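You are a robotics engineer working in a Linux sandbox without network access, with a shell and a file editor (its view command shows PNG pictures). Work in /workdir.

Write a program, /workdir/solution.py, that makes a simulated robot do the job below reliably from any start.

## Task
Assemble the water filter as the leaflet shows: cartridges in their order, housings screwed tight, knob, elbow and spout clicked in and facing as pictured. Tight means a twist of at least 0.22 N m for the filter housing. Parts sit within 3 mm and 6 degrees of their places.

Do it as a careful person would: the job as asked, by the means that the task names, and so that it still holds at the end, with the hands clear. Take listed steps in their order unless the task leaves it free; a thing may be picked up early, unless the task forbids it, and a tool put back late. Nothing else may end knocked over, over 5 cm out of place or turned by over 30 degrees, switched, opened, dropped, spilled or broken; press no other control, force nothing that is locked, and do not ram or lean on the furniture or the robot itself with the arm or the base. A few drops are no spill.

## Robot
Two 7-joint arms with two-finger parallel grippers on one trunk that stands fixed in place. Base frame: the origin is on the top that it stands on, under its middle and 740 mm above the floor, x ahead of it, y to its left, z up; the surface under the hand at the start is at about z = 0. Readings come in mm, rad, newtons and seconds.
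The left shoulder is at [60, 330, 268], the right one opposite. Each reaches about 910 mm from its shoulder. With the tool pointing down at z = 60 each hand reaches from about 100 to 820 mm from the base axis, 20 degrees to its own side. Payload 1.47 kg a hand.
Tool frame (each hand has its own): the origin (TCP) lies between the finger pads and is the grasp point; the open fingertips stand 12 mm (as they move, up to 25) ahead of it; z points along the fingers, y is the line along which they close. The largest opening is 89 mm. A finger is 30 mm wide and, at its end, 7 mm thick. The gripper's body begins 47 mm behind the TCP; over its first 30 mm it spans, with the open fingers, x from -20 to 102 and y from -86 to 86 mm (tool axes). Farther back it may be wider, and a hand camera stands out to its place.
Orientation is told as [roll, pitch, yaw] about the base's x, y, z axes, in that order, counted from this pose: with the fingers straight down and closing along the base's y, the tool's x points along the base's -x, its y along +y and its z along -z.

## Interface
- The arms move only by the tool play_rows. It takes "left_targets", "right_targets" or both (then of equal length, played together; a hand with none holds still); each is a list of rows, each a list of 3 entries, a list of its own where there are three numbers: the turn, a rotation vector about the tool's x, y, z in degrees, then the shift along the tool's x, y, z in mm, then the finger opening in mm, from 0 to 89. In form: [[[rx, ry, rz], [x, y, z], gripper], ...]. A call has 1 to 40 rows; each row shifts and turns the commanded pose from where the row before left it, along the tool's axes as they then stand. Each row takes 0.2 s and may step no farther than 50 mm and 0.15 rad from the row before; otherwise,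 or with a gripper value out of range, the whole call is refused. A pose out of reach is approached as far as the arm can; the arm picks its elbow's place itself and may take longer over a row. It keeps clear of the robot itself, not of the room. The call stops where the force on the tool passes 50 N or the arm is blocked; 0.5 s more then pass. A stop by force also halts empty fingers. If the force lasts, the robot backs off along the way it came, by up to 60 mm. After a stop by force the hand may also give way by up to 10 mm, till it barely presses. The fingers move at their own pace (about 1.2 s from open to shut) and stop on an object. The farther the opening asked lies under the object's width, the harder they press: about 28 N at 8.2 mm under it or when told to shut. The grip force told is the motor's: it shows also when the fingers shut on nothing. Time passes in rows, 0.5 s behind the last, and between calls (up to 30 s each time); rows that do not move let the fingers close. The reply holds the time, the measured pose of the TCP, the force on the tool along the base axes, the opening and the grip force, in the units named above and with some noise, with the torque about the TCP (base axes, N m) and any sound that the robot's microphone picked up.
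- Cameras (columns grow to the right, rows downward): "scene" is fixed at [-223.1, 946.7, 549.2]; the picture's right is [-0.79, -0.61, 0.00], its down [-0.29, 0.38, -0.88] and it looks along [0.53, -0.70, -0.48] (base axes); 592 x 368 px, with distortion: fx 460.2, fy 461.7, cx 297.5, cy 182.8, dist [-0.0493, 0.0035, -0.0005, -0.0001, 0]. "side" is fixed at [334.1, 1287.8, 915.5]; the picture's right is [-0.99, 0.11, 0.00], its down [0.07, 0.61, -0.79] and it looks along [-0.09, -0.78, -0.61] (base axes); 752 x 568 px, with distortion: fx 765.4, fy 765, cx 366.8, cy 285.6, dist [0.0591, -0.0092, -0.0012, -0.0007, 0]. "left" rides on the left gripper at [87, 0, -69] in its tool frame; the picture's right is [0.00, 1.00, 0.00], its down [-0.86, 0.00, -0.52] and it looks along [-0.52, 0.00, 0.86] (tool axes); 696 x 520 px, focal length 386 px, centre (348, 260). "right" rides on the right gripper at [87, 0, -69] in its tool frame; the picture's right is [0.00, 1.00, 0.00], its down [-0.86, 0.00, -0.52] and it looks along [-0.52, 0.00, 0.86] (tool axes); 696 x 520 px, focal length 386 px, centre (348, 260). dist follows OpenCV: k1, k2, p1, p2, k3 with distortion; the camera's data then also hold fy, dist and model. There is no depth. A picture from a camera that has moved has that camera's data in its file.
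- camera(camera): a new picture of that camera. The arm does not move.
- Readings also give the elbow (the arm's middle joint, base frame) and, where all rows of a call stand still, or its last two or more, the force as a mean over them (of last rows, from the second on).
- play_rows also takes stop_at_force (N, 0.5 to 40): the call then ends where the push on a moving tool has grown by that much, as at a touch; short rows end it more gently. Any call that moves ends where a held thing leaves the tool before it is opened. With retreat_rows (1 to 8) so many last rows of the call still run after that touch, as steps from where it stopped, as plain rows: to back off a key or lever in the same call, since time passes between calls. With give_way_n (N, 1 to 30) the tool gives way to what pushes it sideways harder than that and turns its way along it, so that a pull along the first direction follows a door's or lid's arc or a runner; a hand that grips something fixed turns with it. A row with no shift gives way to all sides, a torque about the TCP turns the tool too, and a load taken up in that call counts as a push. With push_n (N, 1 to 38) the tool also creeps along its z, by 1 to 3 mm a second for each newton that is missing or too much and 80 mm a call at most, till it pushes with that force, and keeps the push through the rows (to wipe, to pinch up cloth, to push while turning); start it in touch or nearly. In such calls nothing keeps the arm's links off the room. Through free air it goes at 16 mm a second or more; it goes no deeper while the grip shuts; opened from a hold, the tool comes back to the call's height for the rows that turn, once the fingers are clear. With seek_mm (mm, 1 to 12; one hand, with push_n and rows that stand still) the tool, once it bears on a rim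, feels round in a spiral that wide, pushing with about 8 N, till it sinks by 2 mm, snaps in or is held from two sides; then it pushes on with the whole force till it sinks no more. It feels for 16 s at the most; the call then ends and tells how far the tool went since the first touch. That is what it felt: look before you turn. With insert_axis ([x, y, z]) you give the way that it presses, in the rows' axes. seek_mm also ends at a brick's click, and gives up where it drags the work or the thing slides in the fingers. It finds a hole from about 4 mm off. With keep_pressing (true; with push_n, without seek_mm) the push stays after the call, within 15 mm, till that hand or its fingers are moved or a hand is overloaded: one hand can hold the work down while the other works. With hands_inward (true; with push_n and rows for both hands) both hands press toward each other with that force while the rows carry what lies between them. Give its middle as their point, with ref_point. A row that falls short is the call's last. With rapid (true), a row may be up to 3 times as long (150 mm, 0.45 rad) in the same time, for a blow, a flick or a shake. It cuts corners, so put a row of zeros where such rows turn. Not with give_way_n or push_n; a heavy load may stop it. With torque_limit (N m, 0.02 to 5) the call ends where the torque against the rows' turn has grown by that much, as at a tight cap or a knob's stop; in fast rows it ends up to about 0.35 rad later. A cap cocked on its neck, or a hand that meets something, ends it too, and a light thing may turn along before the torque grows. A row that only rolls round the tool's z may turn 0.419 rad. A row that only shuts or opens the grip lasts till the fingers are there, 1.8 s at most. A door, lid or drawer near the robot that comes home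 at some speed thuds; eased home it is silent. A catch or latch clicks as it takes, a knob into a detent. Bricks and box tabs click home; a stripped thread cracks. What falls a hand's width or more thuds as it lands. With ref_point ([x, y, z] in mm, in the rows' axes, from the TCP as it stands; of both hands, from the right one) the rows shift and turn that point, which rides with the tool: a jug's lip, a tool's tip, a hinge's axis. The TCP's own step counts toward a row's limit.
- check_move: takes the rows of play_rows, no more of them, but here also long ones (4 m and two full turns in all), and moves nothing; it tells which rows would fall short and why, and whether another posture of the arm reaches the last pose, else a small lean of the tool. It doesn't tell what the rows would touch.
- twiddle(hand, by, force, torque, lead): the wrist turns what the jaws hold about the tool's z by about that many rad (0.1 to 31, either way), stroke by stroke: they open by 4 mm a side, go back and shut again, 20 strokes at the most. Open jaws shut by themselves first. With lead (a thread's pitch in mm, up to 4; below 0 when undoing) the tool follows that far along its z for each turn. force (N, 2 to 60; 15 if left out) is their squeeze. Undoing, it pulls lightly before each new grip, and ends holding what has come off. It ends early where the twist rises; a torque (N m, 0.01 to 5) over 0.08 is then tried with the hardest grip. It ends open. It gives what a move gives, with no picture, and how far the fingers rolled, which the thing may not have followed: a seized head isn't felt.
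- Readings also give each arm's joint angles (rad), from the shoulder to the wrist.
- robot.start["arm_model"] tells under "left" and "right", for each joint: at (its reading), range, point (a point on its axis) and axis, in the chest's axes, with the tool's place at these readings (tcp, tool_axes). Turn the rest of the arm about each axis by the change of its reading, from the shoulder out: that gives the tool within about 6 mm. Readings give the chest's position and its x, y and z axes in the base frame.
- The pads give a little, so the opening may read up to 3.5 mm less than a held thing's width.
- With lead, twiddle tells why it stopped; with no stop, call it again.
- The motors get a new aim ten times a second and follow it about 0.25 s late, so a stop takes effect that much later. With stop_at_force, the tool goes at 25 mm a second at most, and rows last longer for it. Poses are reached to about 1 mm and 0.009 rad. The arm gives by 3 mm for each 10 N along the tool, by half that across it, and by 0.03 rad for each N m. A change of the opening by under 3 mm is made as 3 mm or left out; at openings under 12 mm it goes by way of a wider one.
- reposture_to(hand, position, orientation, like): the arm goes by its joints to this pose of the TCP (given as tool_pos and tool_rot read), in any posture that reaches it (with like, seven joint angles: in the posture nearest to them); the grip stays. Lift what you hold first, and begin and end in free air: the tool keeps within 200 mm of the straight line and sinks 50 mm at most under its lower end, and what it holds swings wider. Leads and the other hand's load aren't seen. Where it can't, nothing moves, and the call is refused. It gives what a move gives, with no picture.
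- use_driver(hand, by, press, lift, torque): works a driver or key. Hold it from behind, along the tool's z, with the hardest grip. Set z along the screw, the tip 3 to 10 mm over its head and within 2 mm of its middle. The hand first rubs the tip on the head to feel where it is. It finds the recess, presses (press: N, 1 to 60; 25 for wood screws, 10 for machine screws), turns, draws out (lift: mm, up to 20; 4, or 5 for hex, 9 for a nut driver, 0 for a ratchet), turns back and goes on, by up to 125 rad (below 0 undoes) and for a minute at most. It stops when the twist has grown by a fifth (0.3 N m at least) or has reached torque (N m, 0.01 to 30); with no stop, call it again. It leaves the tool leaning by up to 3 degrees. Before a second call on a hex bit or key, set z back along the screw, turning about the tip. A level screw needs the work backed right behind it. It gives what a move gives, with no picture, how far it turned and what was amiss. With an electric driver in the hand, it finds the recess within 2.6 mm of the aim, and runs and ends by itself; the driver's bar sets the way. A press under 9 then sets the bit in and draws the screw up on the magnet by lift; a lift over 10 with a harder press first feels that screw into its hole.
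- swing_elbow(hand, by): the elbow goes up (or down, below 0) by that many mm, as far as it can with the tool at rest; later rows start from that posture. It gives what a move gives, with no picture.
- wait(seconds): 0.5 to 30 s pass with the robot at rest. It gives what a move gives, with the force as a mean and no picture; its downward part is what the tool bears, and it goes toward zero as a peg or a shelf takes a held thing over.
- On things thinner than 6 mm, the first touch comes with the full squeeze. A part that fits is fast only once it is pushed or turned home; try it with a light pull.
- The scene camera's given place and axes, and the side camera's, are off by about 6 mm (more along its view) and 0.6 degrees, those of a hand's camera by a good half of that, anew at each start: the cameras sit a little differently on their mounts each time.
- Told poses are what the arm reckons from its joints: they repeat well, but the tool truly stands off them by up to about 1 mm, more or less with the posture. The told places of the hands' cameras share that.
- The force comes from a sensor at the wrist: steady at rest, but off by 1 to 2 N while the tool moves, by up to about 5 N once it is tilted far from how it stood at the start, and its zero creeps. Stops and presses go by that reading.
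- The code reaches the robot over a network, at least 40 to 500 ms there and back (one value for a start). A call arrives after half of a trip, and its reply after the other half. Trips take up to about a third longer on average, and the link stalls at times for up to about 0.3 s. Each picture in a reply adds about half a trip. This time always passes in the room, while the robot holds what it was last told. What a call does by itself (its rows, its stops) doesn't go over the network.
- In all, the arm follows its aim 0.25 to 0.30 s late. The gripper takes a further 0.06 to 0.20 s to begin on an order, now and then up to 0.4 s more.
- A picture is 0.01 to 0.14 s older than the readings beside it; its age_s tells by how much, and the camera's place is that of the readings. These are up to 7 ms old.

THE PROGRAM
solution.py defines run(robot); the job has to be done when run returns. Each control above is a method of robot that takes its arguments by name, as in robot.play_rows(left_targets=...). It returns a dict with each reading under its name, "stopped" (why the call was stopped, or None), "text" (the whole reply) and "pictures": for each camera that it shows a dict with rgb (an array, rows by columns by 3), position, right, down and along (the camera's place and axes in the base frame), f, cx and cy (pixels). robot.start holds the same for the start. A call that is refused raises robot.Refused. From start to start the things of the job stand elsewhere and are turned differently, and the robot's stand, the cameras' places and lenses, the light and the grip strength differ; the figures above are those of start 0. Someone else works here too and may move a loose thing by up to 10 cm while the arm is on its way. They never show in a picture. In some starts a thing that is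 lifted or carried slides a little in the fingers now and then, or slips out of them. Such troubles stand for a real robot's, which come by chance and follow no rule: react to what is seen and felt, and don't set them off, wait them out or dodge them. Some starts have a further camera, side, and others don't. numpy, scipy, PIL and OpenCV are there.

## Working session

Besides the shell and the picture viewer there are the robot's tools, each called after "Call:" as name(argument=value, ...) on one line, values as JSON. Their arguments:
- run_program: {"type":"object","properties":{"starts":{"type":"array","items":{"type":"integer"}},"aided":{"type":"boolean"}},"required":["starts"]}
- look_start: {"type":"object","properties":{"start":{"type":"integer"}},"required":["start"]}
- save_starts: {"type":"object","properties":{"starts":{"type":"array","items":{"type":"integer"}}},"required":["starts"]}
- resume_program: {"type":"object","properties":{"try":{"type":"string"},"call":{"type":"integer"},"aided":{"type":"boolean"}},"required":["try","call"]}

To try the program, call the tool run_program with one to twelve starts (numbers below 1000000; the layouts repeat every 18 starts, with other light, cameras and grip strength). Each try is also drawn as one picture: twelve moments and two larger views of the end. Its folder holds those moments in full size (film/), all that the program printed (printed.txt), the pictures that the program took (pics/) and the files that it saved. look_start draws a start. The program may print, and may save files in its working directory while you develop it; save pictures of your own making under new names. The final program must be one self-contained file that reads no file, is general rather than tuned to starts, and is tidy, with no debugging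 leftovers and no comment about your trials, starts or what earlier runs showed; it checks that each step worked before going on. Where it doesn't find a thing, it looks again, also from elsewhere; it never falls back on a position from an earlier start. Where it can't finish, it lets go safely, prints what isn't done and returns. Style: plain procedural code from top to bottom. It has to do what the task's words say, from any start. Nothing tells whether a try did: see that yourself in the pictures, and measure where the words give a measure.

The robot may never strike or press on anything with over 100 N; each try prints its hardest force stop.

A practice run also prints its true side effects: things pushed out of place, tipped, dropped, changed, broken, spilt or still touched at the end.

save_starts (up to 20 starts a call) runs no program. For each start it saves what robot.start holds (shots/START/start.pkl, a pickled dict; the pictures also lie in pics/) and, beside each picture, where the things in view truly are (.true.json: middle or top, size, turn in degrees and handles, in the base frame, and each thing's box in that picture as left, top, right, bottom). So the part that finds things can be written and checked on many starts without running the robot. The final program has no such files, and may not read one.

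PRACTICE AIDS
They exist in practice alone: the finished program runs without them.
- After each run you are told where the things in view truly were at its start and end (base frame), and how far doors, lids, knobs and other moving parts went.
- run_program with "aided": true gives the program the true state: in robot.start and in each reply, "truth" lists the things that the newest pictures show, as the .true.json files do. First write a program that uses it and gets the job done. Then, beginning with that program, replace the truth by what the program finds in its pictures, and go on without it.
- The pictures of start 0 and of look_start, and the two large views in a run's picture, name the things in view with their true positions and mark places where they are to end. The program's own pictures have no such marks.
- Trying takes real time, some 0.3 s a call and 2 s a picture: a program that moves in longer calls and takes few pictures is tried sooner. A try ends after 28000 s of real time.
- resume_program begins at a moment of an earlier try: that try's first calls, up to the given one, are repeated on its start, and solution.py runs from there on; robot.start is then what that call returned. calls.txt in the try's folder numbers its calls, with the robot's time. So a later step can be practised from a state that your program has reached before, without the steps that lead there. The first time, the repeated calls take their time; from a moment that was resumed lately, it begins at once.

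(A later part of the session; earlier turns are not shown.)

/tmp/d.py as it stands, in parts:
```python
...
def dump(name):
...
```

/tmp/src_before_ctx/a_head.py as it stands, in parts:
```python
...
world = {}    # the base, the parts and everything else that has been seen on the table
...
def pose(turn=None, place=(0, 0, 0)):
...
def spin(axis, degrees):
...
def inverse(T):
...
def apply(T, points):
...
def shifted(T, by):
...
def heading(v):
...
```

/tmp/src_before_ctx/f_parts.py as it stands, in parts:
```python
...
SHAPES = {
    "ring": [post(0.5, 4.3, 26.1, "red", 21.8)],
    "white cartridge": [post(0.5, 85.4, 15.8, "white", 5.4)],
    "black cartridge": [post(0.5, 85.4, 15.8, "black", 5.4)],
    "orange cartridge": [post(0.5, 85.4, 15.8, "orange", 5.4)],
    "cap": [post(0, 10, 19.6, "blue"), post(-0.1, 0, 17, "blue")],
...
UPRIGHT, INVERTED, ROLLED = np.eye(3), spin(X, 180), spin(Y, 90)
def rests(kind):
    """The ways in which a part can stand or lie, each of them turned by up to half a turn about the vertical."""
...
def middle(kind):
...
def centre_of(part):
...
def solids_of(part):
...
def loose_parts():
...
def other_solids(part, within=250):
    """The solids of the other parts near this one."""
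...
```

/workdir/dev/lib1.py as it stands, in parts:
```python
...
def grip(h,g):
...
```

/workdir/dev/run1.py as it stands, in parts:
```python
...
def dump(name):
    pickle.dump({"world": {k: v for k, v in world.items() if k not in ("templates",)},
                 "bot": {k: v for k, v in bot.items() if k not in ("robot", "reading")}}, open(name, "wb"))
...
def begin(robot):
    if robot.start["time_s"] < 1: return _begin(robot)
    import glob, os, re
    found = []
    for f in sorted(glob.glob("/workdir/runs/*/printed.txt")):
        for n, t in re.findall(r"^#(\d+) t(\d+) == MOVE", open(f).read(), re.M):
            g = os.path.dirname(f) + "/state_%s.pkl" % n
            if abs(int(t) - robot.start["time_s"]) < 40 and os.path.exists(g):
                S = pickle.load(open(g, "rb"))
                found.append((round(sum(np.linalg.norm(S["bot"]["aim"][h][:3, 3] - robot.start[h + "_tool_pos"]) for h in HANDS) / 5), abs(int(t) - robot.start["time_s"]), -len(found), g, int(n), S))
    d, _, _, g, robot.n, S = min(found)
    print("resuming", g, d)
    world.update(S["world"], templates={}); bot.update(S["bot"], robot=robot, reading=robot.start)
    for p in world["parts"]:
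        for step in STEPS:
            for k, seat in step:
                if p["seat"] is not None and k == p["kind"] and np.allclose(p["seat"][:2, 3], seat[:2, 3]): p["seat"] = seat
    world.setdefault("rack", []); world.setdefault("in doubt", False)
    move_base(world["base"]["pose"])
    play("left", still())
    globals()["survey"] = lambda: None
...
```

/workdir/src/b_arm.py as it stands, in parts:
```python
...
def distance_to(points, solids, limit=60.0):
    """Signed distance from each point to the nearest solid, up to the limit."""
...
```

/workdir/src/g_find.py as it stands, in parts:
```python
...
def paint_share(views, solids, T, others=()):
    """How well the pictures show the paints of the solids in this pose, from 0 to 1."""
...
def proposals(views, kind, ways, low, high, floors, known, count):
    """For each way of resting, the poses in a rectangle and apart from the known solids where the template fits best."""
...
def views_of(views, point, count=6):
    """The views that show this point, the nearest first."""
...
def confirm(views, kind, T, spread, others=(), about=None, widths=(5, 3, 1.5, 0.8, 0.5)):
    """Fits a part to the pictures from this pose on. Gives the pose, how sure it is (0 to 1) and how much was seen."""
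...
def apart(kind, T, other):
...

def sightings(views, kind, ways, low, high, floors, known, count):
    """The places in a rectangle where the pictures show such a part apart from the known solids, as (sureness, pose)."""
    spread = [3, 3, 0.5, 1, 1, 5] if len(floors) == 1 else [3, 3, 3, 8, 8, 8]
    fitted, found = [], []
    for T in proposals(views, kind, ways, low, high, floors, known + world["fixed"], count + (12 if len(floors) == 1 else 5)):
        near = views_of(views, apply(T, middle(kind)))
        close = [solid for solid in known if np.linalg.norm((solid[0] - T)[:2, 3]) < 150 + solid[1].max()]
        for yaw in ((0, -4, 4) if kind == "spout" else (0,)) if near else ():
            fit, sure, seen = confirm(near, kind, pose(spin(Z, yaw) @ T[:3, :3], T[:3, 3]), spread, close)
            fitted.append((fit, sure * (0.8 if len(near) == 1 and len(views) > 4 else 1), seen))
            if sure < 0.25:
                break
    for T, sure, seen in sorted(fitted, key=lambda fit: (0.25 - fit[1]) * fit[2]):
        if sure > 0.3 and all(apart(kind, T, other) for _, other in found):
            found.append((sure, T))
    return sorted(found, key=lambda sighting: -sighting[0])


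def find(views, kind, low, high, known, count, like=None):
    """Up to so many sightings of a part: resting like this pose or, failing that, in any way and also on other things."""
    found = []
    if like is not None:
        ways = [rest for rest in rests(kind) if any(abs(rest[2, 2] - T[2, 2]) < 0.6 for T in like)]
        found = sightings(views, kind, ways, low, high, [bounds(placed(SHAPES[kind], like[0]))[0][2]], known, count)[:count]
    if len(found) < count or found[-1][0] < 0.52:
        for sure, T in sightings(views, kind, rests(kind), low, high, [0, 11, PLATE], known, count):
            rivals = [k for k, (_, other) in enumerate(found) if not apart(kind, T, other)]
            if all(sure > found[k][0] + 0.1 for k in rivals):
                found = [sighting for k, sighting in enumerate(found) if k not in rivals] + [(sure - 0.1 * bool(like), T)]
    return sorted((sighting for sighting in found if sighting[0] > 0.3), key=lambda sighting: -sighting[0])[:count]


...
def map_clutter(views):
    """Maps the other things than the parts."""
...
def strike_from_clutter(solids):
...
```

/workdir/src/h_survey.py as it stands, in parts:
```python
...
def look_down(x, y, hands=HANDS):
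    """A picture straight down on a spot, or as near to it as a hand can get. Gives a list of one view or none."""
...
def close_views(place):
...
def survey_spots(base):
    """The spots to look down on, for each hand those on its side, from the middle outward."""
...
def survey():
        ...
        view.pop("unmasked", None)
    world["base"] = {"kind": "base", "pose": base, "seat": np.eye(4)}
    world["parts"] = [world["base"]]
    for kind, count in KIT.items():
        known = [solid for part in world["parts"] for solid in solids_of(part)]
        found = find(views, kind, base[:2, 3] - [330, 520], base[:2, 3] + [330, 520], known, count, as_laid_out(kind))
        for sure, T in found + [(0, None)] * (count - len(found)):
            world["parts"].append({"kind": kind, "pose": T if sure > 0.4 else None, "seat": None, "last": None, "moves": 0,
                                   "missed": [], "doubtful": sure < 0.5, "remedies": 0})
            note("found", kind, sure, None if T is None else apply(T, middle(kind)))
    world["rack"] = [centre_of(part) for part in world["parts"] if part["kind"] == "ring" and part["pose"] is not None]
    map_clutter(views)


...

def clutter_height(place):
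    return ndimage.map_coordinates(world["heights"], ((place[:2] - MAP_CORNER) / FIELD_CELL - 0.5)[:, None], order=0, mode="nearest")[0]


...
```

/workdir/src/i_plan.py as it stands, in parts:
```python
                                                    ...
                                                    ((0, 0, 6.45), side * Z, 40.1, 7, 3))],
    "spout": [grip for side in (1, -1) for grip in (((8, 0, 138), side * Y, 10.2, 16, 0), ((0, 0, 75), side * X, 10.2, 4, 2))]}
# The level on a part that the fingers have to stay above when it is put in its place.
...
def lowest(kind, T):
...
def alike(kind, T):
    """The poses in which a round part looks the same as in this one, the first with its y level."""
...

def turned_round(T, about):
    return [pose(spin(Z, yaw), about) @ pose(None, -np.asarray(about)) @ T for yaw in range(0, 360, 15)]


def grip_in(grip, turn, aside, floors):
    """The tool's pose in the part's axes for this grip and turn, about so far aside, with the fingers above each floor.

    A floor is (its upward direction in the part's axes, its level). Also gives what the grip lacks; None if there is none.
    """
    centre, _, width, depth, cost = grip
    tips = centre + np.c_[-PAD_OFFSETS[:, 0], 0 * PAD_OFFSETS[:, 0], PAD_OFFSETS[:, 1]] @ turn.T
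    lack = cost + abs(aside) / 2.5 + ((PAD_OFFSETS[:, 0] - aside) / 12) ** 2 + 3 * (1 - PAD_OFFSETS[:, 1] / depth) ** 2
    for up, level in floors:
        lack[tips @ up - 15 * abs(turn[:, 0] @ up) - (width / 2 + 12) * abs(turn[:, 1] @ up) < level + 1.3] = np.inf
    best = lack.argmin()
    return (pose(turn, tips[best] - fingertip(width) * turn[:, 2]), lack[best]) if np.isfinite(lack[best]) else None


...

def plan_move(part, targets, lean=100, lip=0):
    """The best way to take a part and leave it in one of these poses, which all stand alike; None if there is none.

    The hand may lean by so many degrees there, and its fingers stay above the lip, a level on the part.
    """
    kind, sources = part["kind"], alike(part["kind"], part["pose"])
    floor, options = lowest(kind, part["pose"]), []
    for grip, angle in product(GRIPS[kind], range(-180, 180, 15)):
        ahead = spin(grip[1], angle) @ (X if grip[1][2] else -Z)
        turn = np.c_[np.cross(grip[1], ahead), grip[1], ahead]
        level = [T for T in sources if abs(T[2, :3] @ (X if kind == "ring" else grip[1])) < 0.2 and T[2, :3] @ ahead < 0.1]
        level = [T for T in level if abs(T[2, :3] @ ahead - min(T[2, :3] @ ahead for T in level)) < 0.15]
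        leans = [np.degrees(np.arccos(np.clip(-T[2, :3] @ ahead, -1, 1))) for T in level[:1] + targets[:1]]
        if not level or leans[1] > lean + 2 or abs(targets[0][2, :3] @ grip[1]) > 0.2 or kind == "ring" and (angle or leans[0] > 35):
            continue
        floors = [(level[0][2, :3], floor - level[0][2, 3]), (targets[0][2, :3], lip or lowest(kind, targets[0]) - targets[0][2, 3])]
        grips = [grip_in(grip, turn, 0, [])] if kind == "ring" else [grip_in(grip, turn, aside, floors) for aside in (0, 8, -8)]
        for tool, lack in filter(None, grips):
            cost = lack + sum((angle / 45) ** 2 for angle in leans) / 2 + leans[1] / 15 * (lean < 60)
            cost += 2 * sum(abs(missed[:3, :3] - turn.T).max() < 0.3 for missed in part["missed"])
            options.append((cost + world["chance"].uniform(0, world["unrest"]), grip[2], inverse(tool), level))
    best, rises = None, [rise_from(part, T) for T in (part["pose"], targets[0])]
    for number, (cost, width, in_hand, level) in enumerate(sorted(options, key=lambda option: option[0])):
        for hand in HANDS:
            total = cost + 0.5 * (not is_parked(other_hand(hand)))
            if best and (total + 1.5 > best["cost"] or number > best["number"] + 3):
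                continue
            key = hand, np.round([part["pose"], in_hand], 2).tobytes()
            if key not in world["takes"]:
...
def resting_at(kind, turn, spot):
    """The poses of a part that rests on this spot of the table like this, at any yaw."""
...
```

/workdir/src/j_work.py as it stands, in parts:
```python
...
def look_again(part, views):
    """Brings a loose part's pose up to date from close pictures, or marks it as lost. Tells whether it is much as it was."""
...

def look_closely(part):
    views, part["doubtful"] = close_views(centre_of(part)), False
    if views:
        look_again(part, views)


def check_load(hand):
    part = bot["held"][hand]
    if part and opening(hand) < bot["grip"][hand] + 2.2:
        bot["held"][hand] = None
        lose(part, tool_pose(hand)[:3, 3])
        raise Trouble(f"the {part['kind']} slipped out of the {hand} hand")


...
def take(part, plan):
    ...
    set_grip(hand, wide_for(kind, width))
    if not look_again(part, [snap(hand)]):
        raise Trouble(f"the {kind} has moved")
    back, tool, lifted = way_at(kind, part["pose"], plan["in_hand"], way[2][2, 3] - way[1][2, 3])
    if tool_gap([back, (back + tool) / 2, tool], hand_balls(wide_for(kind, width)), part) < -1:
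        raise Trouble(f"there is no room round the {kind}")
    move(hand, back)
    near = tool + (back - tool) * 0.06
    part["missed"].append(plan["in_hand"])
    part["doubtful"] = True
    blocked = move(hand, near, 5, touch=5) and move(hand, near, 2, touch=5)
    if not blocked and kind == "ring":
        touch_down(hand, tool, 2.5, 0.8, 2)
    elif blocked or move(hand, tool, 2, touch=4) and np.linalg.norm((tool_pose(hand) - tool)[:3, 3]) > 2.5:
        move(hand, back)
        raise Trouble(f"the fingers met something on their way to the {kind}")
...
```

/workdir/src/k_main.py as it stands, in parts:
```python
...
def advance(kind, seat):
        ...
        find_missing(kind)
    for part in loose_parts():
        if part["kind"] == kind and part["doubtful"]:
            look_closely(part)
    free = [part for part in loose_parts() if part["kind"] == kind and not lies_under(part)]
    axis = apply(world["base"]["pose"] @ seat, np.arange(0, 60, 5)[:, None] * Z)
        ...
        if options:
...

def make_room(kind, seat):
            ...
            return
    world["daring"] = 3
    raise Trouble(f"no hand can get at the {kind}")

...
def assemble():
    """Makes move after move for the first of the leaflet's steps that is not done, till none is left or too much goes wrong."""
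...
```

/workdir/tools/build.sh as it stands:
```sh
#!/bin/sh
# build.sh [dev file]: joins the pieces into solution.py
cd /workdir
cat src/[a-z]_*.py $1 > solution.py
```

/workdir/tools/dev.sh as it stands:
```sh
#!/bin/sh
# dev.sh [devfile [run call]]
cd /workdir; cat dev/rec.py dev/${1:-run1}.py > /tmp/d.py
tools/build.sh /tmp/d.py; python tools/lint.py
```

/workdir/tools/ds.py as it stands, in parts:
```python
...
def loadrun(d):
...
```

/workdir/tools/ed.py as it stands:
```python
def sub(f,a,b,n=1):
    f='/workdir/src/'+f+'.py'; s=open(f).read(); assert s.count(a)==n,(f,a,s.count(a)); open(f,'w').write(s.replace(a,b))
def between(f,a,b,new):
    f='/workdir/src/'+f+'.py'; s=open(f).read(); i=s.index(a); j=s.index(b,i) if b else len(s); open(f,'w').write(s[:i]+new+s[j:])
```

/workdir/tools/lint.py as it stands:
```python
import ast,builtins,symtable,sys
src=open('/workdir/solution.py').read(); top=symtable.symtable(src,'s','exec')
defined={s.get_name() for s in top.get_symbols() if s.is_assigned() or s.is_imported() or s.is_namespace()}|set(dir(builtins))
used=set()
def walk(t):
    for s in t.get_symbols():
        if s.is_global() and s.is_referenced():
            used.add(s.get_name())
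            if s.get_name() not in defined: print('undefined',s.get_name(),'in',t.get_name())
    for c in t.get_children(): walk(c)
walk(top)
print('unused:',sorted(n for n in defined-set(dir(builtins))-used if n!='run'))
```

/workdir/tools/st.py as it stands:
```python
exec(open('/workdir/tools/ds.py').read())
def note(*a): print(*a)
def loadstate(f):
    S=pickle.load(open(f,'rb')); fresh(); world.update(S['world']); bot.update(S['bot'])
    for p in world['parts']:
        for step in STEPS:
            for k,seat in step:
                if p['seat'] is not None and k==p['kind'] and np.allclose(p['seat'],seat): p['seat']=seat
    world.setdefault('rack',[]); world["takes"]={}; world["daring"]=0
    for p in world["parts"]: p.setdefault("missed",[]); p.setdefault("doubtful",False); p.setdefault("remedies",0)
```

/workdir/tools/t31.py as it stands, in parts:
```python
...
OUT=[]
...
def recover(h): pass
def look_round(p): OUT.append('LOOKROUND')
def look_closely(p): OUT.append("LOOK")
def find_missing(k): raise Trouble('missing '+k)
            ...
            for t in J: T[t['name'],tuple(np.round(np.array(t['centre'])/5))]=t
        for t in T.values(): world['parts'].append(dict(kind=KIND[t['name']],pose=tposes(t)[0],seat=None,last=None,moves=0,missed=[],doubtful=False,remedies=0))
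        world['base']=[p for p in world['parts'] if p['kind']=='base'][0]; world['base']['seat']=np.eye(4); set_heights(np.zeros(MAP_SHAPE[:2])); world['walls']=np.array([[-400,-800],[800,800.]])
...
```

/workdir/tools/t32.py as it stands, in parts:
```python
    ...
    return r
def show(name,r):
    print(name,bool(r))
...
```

View /workdir/view/a.png

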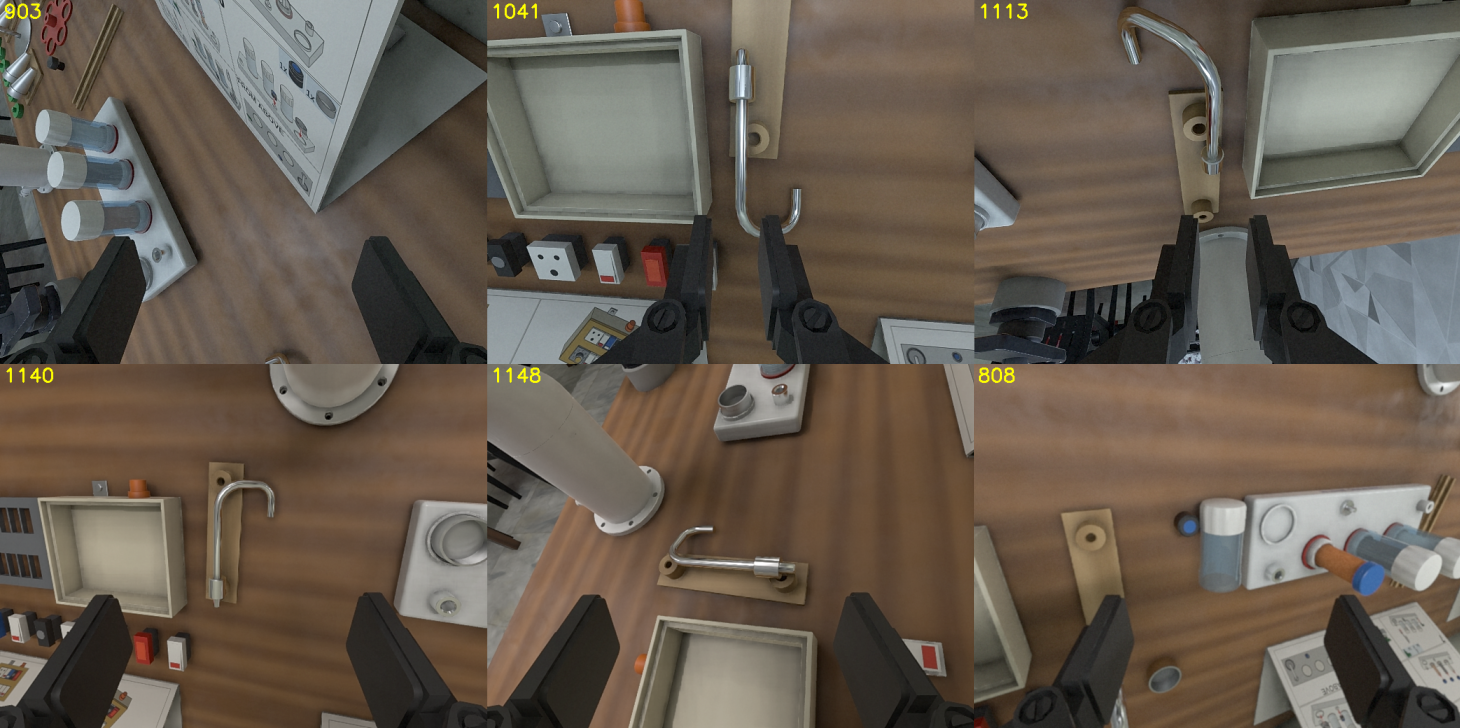

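```bash
cd /workdir; cat > /tmp/e8.py <<'EOF'
exec(open('/workdir/tools/ed.py').read())
sub('i_plan','''    "spout": [grip for side in (1, -1) for grip in (((8, 0, 138), side * Y, 10.2, 16, 0), ((0, 0, 75), side * X, 10.2, 4, 2))]}''',
'''    "spout": [((8, 0, 138), side * Y, 10.2, 16, 0) for side in (1, -1)]
    + [((0, 0, z), side * X, 10.2, 4, 2 + abs(z - 75) / 15) for side in (1, -1) for z in (55, 75, 92)]}''')
sub('i_plan','''            cost += 2 * sum(abs(missed[:3, :3] - turn.T).max() < 0.3 for missed in part["missed"])
''','''            for missed in part["missed"]:
                cost += 2 * (np.linalg.norm(apply(tool - missed, 20 * Z)) < 12) + (abs(tool - missed)[:3, :3].max() < 0.3)
''')
sub('j_work','part["missed"].append(plan["in_hand"])','part["missed"].append(inverse(plan["in_hand"]))')
sub('i_plan','''        level = [T for T in sources if abs(T[2, :3] @ (X if kind == "ring" else grip[1])) < 0.2 and''','''        level = [T for T in sources if is_level(kind, T, grip[1]) and''')
sub('i_plan','''def plan_move(''','''def is_level(kind, T, closing):
    """Whether fingers that close along this line of a part in this pose stand alike. A leaning ring is taken at its high side."""
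    if kind == "ring":
        return abs(T[2, 2]) > 0.995 or T[2, 1] > 1.3 * abs(T[2, 0])
    return abs(T[2, :3] @ closing) < 0.2


def plan_move(''')
between('i_plan','def turned_round(','def grip_in(','''def turned_round(T, about, yaws=range(0, 360, 15)):
    return [pose(spin(Z, yaw), about) @ pose(None, -np.asarray(about)) @ T for yaw in yaws]


''')
between('g_find','''        for yaw in ((0, -4, 4) if kind''','''    for T, sure, seen in sorted(fitted''','''        yaws = (0, -4, 4) if kind == "spout" else range(0, 180, 30) if kind == "knob" and abs(T[2, 2]) < 0.5 else [0]
        for start in turned_round(T, apply(T, middle(kind)), yaws) if near else ():
            fit, sure, seen = confirm(near, kind, start, spread, close)
            fitted.append((fit, sure * (0.8 if len(near) == 1 and len(views) > 4 else 1), seen))
            if sure < 0.15:
                break
''')
between('h_survey','def clutter_height(','def look_round(','''def stood_there(kind, T, views):
    """Whether the first pictures already show such a thing in this pose, in a place where no part was."""
    centre = apply(T, middle(kind))
    before, now = (paint_share(views_of(some, centre), SHAPES[kind], T) for some in (world["first views"], views))
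    return before > 0.6 * now and distance_to(centre[None], world["laid out"])[0] > 15


def spot_part(part, views, low, high, least):
    """Looks for a lost part in these pictures. Things that were there before it got lost, or were mistaken for it, count less."""
    kind, was_seen = part["kind"], part["last"] is not None
    found = [(sure - 0.25 * (was_seen and stood_there(kind, T, views)) - 0.15 * sum(not apart(kind, T, other) for other in part["mistaken"]), T)
             for sure, T in (find(views, kind, low, high, other_solids(part), 4) if views else [])]
    note("spotted", kind, *[x for sure, T in found for x in (sure, apply(T, middle(kind)))])
    sure, T = max(found, key=lambda sighting: sighting[0], default=(0, None))
    if sure > least:
        part.update(pose=T, doubtful=True)
        if not was_seen:
            strike_from_clutter(solids_of(part))
    return sure > least


def search(part):
    """Looks for a lost part round where it was last, and then over the whole table."""
    views = []
    if part["last"] is not None:
        for off in ((70, 0), (-50, 80), (-50, -80)):
            views += look_down(*(part["last"] + off))
        if spot_part(part, views, part["last"] - 220, part["last"] + 220, 0.42):
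            return True
    base = world["base"]["pose"]
    for hand, spots in survey_spots(base).items():
        for x, y in spots:
            views += look_down(x + world["chance"].uniform(-40, 40), y + world["chance"].uniform(-40, 40), [hand])
    return spot_part(part, views, np.array([-120, base[1, 3] - 750]), np.array([world["walls"][1, 0], base[1, 3] + 750]), 0.3)


''')
sub('h_survey','''"missed": [], "doubtful"''','''"missed": [], "mistaken": [], "doubtful"''')
sub('h_survey','''    map_clutter(views)
''','''    world["first views"], world["laid out"] = views, [solid for part in loose_parts() for solid in solids_of(part)]
    map_clutter(views)
''')
between('j_work','def look_closely(','def check_load(','''def look_closely(part):
    """Makes sure of a loose part from all sides."""
    views, was, part["doubtful"] = close_views(centre_of(part)), part["pose"], False
    part["mistaken"].append(was)
    for attempt in range(2 if views else 0):
        look_again(part, views)
    part["mistaken"].pop()


''')
EOF
python /tmp/e8.py; sed -i 's/if k not in ("templates",)/if k not in ("templates", "first views", "takes")/' dev/run1.py; sed -i 's/^    world.setdefault("rack", \[\]);/    world["first views"] = []; world.setdefault("laid out", []); bot.setdefault("clicked", False)\n&/' dev/run1.py; sed -i 's/p.setdefault("missed",\[\]);/p["missed"]=[]; p.setdefault("mistaken",[]);/' tools/st.py; sed -i 's/missed=\[\],/missed=[],mistaken=[],/' tools/t31.py; tools/dev.sh; python tools/t52.py 037_start109 864 knob 400 325 880 901; grep -n "def tposes" -A14 tools/ds.py
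```

```text
unused: ['time']
49:def tposes(t):
50-    k=KIND[t['name']]; c=np.array(t['centre'],float); y=t['yaw']; z0=t['foot_top_z'][0]
51-    if k=='base': return [pose(spin(Z,y+90),[*c[:2],0])]
52-    if k=='spout': R=spin(Z,y-90); return [pose(R,[*(c-30*R[:,0])[:2],10])]
53-    if k=='elbow':
54-        out=[]
55-        for s in (1,-1):
56-          for f in (0,180):
57-            x=spin(Z,y+f)@X; z=s*np.cross(Z,x); R=np.c_[x,np.cross(z,x),z]; out.append(pose(R,c+[0,0,.3]-R@[8.75,0,6.25]))
58-        return out
59-    if t['tilt']>60:
60-        R=spin(Z,y)@spin(Y,90); return [pose(R,[*(c-R[:,2]*t['size'][2]/2)[:2],{'housing':25.5}.get(k,15.6)])]
61-    return [pose(None,[*c[:2],11 if k=='ring' else 0])]
62-def setcal(d):
63-    x,B=pickle.load(open('/workdir/view/cal.pkl','rb'))[d]Traceback (most recent call last):
  File "/workdir/tools/t52.py", line 9, in <module>
    c=apply(T,middle(kind)); print('%.2f'%s,c.round(),'up %.2f'%T[2,2],'paint %.2f'%paint_share(views_of(views,c),SHAPES[kind],T),'before %.2f'%paint_share(views_of(old,c),SHAPES[kind],T),'clutter',clutter_height(c))
                                                                                                                                                                                                      ^^^^^^^^^^^^^^
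NameError: name 'clutter_height' is not defined
```

```bash
cd /workdir; sed -i "s/,'clutter',clutter_height(c))/)/" tools/t52.py; python tools/t52.py 037_start109 864 knob 400 325 880 901; cat > tools/t53.py <<'EOF'
# t53.py run state kind x y from to: set the part's pose from the views, then plan
import sys; A=sys.argv[1:]; sys.argv[1:]=['lib']
exec(open('/workdir/tools/t50.py').read())
d='/workdir/runs/'+A[0]; kind=A[2]; at=np.array([float(A[3]),float(A[4]),13])
L=loadrun(d); views=[v for v in L['views'] if int(A[5])<=v['call']<=int(A[6])]
loadstate(d+'/state_%s.pkl'%A[1]); world['in doubt']=False
if len(A)>7: exec(A[7])
p=min([p for p in loose_parts() if p['kind']==kind],key=lambda p:np.linalg.norm(centre_of(p)-at))
s,T=find(views,kind,at[:2]-100,at[:2]+100,other_solids(p,9999),1)[0]; p['pose']=T; print(s,centre_of(p),T[2,:3].round(2))
pickle.dump({'world':{k:v for k,v in world.items() if k!='templates'},'bot':bot},open('/tmp/stuck0.pkl','wb'))
MOST_TROUBLES=1; assemble(); print(OUT)
EOF
python tools/t53.py 037_start112 1070 spout 255 -421 1130 1150; python tools/t32.py 0 spout | grep -v "leave"; python tools/t53.py 037_start118 768 housing 296 -41 790 811 "q=min(loose_parts(),key=lambda p:np.linalg.norm(centre_of(p)-[490,-21,49])); q['seat']=STEPS[3][1][1]; move_base(world['base']['pose'])";  python tools/t32.py 0 housing| grep -v "leave"; python tools/t32.py 0 knob | tail -5
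```

```text
0.44 [403. 306.  11.] up -1.00 paint 0.72 before 0.03
0.4547069271758437 [ 254.45 -414.52   22.15] [-0.11 -0.99 -0.02]
no hand can get at the spout
no hand can get at the spout
['LOOKROUND', 'LOOK']
spout [ 254.45 -414.52   22.15] z [-1.    0.05 -0.02] x [ 0.05  0.99 -0.11] base [271.4  -70.59  -0.23] clutter [15.61 29.6  61.84 89.72]
fitting False
    take l 75:-24 90:-38
    take r 75:-24 90:-38
standing False
    take l 0:-6 15:-6 30:-6 45:-31 60:-26
    take r 0:-6 15:-6 30:-6 45:-31 60:-26
[[371.0, -341.0], [91.0, -141.0], [271.0, -341.0], [531.0, -421.0], [431.0, -421.0], [411.0, -201.0], [91.0, 159.0], [91.0, -521.0]]
clearing False
    take l 15:-6 30:-6 45:-6 60:-6 75:-6 90:-33
    take r 15:-6 30:-6 45:-6 60:-6 75:-6 90:-33
0.6194444444444445 [297.01 -40.12  26.19] [ 1.   -0.    0.01]
no hand can get at the housing
no hand can get at the housing
['LOOK']
housing [297.01 -40.12  26.19] z [-1.    0.04  0.01] x [0.01 0.   1.  ] base [312.35 169.08  -0.25] clutter [119.97 122.43 135.15 177.58]
fitting False
    take l 90:-49
    take r 90:-49
standing False
    take l 0:-6 15:-6 30:-6 45:-4 60:-6 75:-4
    take r 0:-6 15:-6 30:-6 45:-4 60:-6 75:-4
[[131.0, 159.0], [171.0, -101.0], [91.0, -161.0], [611.0, -81.0], [451.0, -21.0], [171.0, 59.0], [351.0, -81.0], [591.0, -181.0]]
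clearing False
    take l 15:-6 30:-6 45:-4 60:-6 75:-4 90:-36
    take r 15:-6 30:-6 45:-4 60:-6 75:-4 90:-36
clearing False
    take l 
    take r 
    leave l 
    leave r 
```

```bash
cd /workdir; python tools/t32.py 0 knob | head -8; sed -i 's/^def show(name,r):/def show(name,r):\n    world["takes"]={}/' tools/t32.py; cat > /tmp/t.py <<'EOF'
exec(open('/workdir/tools/st.py').read())
d='/workdir/runs/037_start109'; kind='knob'
L=loadrun(d); views=[v for v in L['views'] if 880<=v['call']<=901]; loadstate(d+'/state_864.pkl')
near=views_of(views,np.array([403,306,13.]))
known=[s for p in world['parts'] if p['kind']!=kind for s in solids_of(p)]
for T in resting_at(kind,ROLLED,np.array([403,306]))[::2]+resting_at(kind,INVERTED,np.array([403,306]))[:1]+resting_at(kind,UPRIGHT,np.array([403,306]))[:1]:
    f,s,n=confirm(near,kind,T,[3,3,3,8,8,8],known); print(round(heading(T[:3,2])),round(heading(f[:3,2])),f[2,2].round(2),apply(f,middle(kind)).round(1),'%.2f %.0f'%(s,n),'%.2f'%paint_share(near,SHAPES[kind],f,known))
print([(apply(T,middle(kind)).round(),T[2,2].round()) for T in proposals(views,kind,rests(kind),np.array([350,250]),np.array([450,350]),[0,11,32],known,6)])
EOF
python /tmp/t.py
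```

```text
knob [276.   -47.46  10.32] z [-0.    0.01  1.  ] x [1. 0. 0.] base [312.35 169.08  -0.25] clutter [112.81 113.73 124.87 163.79]
fitting False
    take l 0:-11 15:-13
    take r 0:-11 15:-13
    leave l 
    leave r 
standing False
    take l 30:-14 45:-2 60:-16 75:-16 90:-49
0 -6 0.03 [403.8 304.3  12.2] 0.30 76 0.51
30 36 -0.03 [402.5 306.7  12.3] 0.28 72 0.52
60 65 -0.08 [403.6 305.2  12.6] 0.44 69 0.58
90 78 -0.08 [402.9 305.4  13.1] 0.38 71 0.59
120 121 -0.04 [403.2 305.7  13.7] 0.32 72 0.61
150 150 -0.01 [401.8 306.6  11.5] 0.38 73 0.60
180 176 -0.04 [403.  304.6  13.6] 0.33 75 0.57
-150 -146 0.03 [402.4 306.3  13. ] 0.32 78 0.60
-120 -116 0.01 [402.5 303.7  12.5] 0.52 78 0.61
-90 -91 -0.02 [404.3 306.1  11.7] 0.33 80 0.62
-60 -55 0.03 [402.7 305.2  12.2] 0.28 79 0.53
-30 -29 -0.05 [404.6 304.8  11.4] 0.34 75 0.52
-90 15 -1.0 [403.9 305.6  11.9] 0.51 54 0.74
0 -94 1.0 [403.6 305.7   9.1] 0.22 85 0.40
[(array([406., 306.,  10.]), np.float64(1.0)), (array([354., 299.,  42.]), np.float64(1.0)), (array([401., 306.,  10.]), np.float64(-1.0)), (array([381., 294.,  10.]), np.float64(-1.0)), (array([384., 294.,  21.]), np.float64(-1.0)), (array([401., 301.,  21.]), np.float64(-1.0)), (array([409., 304.,  13.]), np.float64(0.0)), (array([391., 299.,  24.]), np.float64(0.0)), (array([409., 306.,  13.]), np.float64(0.0)), (array([391., 301.,  24.]), np.float64(0.0)), (array([381., 281.,  13.]), np.float64(0.0))]
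```

```bash
cd /workdir; cat > /tmp/e9.py <<'EOF'
exec(open('/workdir/tools/ed.py').read())
between('g_find','def sightings(','def find(','''def sightings(views, kind, ways, low, high, floors, known, count):
    """The places in a rectangle where the pictures show such a part apart from the known solids, as (sureness, pose).

    A knob looks much the same however it lies, so it is tried on its side at every yaw.
    """
    spread = [3, 3, 0.5, 1, 1, 5] if len(floors) == 1 else [3, 3, 3, 8, 8, 8]
    fitted, found = [], []

    def try_poses(poses):
        near = views_of(views, apply(poses[0], middle(kind)))
        close = [solid for solid in known if np.linalg.norm((solid[0] - poses[0])[:2, 3]) < 150 + solid[1].max()]
        for start in poses if near else ():
            fit, sure, seen = confirm(near, kind, start, spread, close)
            fitted.append((fit, sure * (0.8 if len(near) == 1 and len(views) > 4 else 1), seen))
            if sure < (0.25 if kind == "spout" else 0.1):
                break
        fitted.sort(key=lambda fit: (0.25 - fit[1]) * fit[2])

    for T in proposals(views, kind, ways, low, high, floors, known + world["fixed"], count + (12 if len(floors) == 1 else 5)):
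        try_poses(turned_round(T, T[:3, 3], (0, -4, 4) if kind == "spout" else [0]))
    for T, _, _ in fitted[:3] if kind == "knob" and len(floors) > 1 else ():
        try_poses([shifted(start, max(0, lowest(kind, T) - 2) * Z) for start in resting_at(kind, ROLLED, apply(T, middle(kind))[:2])])
    for T, sure, _ in fitted:
        if sure > 0.3 and all(apart(kind, T, other) for _, other in found):
            found.append((sure, T))
    return sorted(found, key=lambda sighting: -sighting[0])


''')
between('j_work','def look_closely(','def check_load(','''def look_closely(part):
    """Makes sure from all sides of a loose part and of its loose neighbours, which it may have knocked."""
    place, part["doubtful"] = centre_of(part), False
    views = close_views(place)
    part["mistaken"].append(part["pose"])
    for attempt in range(2 if views else 0):
        look_again(part, views)
    part["mistaken"].pop()
    for other in loose_parts():
        if other is not part and np.linalg.norm(centre_of(other) - place) < 100 and len(views_of(views, centre_of(other))) > 1:
            look_again(other, views_of(views, centre_of(other)))


''')
sub('k_main','''    world["daring"] = 3
''','''    world["daring"] = min(world["daring"] + 3, 9)
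''')
sub('k_main','''    for part in loose_parts():
        if part["kind"] == kind and part["doubtful"]:
            look_closely(part)
''','''    for part in loose_parts():
        if part["kind"] == kind and part["doubtful"] and part["pose"] is not None:
            look_closely(part)
''')
EOF
python /tmp/e9.py; tools/dev.sh; python tools/t52.py 037_start109 864 knob 400 325 880 901; sed -i 's/^MOST_TROUBLES=1; assemble/MOST_TROUBLES=3; assemble/' tools/t53.py; python tools/t53.py 037_start112 1070 spout 255 -421 1130 1150;  python tools/t53.py 037_start111 1110 spout 340 -297 1091 1111; grep -c "" /dev/null; python tools/t53.py 037_start123 207 ring 449 636 217 233 "del STEPS[1:]"
```

```text
unused: ['time']
0.52 [402. 304.  13.] up 0.00 paint 0.59 before 0.15
0.4121863799283154 [ 254.96 -415.08   17.35] [-0.17 -0.98  0.04]
no hand can get at the spout
no hand can get at the spout
no hand can get at the spout
['LOOKROUND', 'LOOK', 'spout*S r 16>75 c17', 'spout r 0>0 c2']
0.46674311926605505 [ 350.22 -308.84   19.21] [0.03 1.   0.01]
no hand can get at the spout
no hand can get at the spout
no hand can get at the spout
no hand can get at the spout
[]
0
0.8983739837398373 [449.43 636.39   9.26] [-0.25  0.03  0.97]
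['ring l 0>0 c4']
```

```bash
cd /workdir && wc -l src/* && cat tools/build.sh && cat tools/dev.sh && cat dev/run1.py && cat dev/x6.py
```

```text
    61 src/a_head.py
   261 src/b_arm.py
   178 src/c_move.py
    61 src/d_look.py
   159 src/e_fit.py
   100 src/f_parts.py
   269 src/g_find.py
   172 src/h_survey.py
   174 src/i_plan.py
   406 src/j_work.py
   286 src/k_main.py
  2127 total
#!/bin/sh
# build.sh [dev file]: joins the pieces into solution.py
cd /workdir
cat src/[a-z]_*.py $1 > solution.py
#!/bin/sh
# dev.sh [devfile [run call]]
cd /workdir; cat dev/rec.py dev/${1:-run1}.py > /tmp/d.py
tools/build.sh /tmp/d.py; python tools/lint.py
MOST_TROUBLES = 6

def fmt(a):
    if isinstance(a, np.ndarray): return "[" + " ".join("%.1f" % x for x in a.ravel()) + "]"
    if isinstance(a, (float, np.floating)): return "%.2f" % a
    return str(a)
def note(*a): print("#%d t%.0f" % (bot["robot"].n, bot["reading"]["time_s"]), *map(fmt, a))
def dump(name):
    pickle.dump({"world": {k: v for k, v in world.items() if k not in ("templates", "first views", "takes")},
                 "bot": {k: v for k, v in bot.items() if k not in ("robot", "reading")}}, open(name, "wb"))
_carry_out = carry_out
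def carry_out(part, seat, plan):
    w, l = plan["take"][2][1], plan["leave"][2][1]
    LOG["tag"] = part["kind"]
    bot["aim"] = {h: tool_pose(h) for h in HANDS}; dump("state_%d.pkl" % bot["robot"].n) if DUMP else 0
    note("== MOVE", part["kind"], plan["hand"], plan["end"], plan["cost"], "lean %.0f>%.0f" % tuple(np.degrees(np.arccos(np.clip(-x[2, 2], -1, 1))) for x in (w, l)),
         centre_of(part), "->", plan["leave"][3][:3, 3])
    return _carry_out(part, seat, plan)
_survey = survey
def survey():
    LOG["tag"] = "survey"
    _survey()

DUMP = True
_begin = begin
def begin(robot):
    if robot.start["time_s"] < 1: return _begin(robot)
    import glob, os, re
    found = []
    for f in sorted(glob.glob("/workdir/runs/*/printed.txt")):
        for n, t in re.findall(r"^#(\d+) t(\d+) == MOVE", open(f).read(), re.M):
            g = os.path.dirname(f) + "/state_%s.pkl" % n
            if abs(int(t) - robot.start["time_s"]) < 40 and os.path.exists(g):
                S = pickle.load(open(g, "rb"))
                found.append((round(sum(np.linalg.norm(S["bot"]["aim"][h][:3, 3] - robot.start[h + "_tool_pos"]) for h in HANDS) / 5), abs(int(t) - robot.start["time_s"]), -len(found), g, int(n), S))
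    d, _, _, g, robot.n, S = min(found)
    print("resuming", g, d)
    world.update(S["world"], templates={}); bot.update(S["bot"], robot=robot, reading=robot.start)
    for p in world["parts"]:
        for step in STEPS:
            for k, seat in step:
                if p["seat"] is not None and k == p["kind"] and np.allclose(p["seat"][:2, 3], seat[:2, 3]): p["seat"] = seat
    world["first views"] = []; world.setdefault("laid out", []); bot.setdefault("clicked", False)
    world.setdefault("rack", []); world.setdefault("in doubt", False)
    move_base(world["base"]["pose"])
    play("left", still())
    globals()["survey"] = lambda: None
_run = run
def run(robot):
    try:
        _run(Spy(robot))
    except Exception:
        import traceback; traceback.print_exc(file=sys.stdout)
    note("END")
    print(" " * 3000)
_advance = advance
def advance(kind, seat):
    k = next(k for k, step in enumerate(STEPS) if open_seats(step))
    if INSPECT and k != LOG.setdefault("step", k):
        LOG["step"] = k; LOG["tag"] = "inspect"; note("== INSPECT"); views = inspect()
        for step in STEPS[k:k + 1]:
            for kk, st in step:
                note("EMPTY"); is_seated({"kind": kk, "pose": None}, shifted(st, (kk in ("housing", *CLICKING)) * FITS[kk][1] * Z), views)
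    return _advance(kind, seat)
INSPECT = False
exec(open('/workdir/dev/run1.py').read())
MOST_TROUBLES = 9
DROPPED = set()
_take = take
def take(part, plan):
    _take(part, plan)
    hand, kind = plan["hand"], part["kind"]
    rng = np.random.default_rng(int(abs(world["base"]["pose"][1, 3]) * 100) + len(DROPPED))
    if kind not in DROPPED:
        DROPPED.add(kind)
        if rng.uniform() < 0.75:
            g = bot["grip"][hand]
            R = tool_pose(hand)[:3, :3]
            turn = R.T @ (spin(Z, rng.uniform(0, 360)) @ X) * 6
            play(hand, [(turn, np.zeros(3))] * int(rng.integers(1, 5)))
            set_grip(hand, min(89, part["width"] + 14)); set_grip(hand, g)
            note("DROP", kind)
            check_load(hand)
_click_in = click_in
def click_in(hand):
    if bot["held"][hand]["kind"] != "spout" and int(world["base"]["pose"][1, 3]) % 2 and bot["held"][hand]["kind"] + "x" not in DROPPED:
        DROPPED.add(bot["held"][hand]["kind"] + "x")
        old = push_down
        globals()["push_down"] = lambda hand, force, rows, **o: old(hand, 6, rows, **o)
        try: return _click_in(hand)
        finally: globals()["push_down"] = old
    return _click_in(hand)
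```

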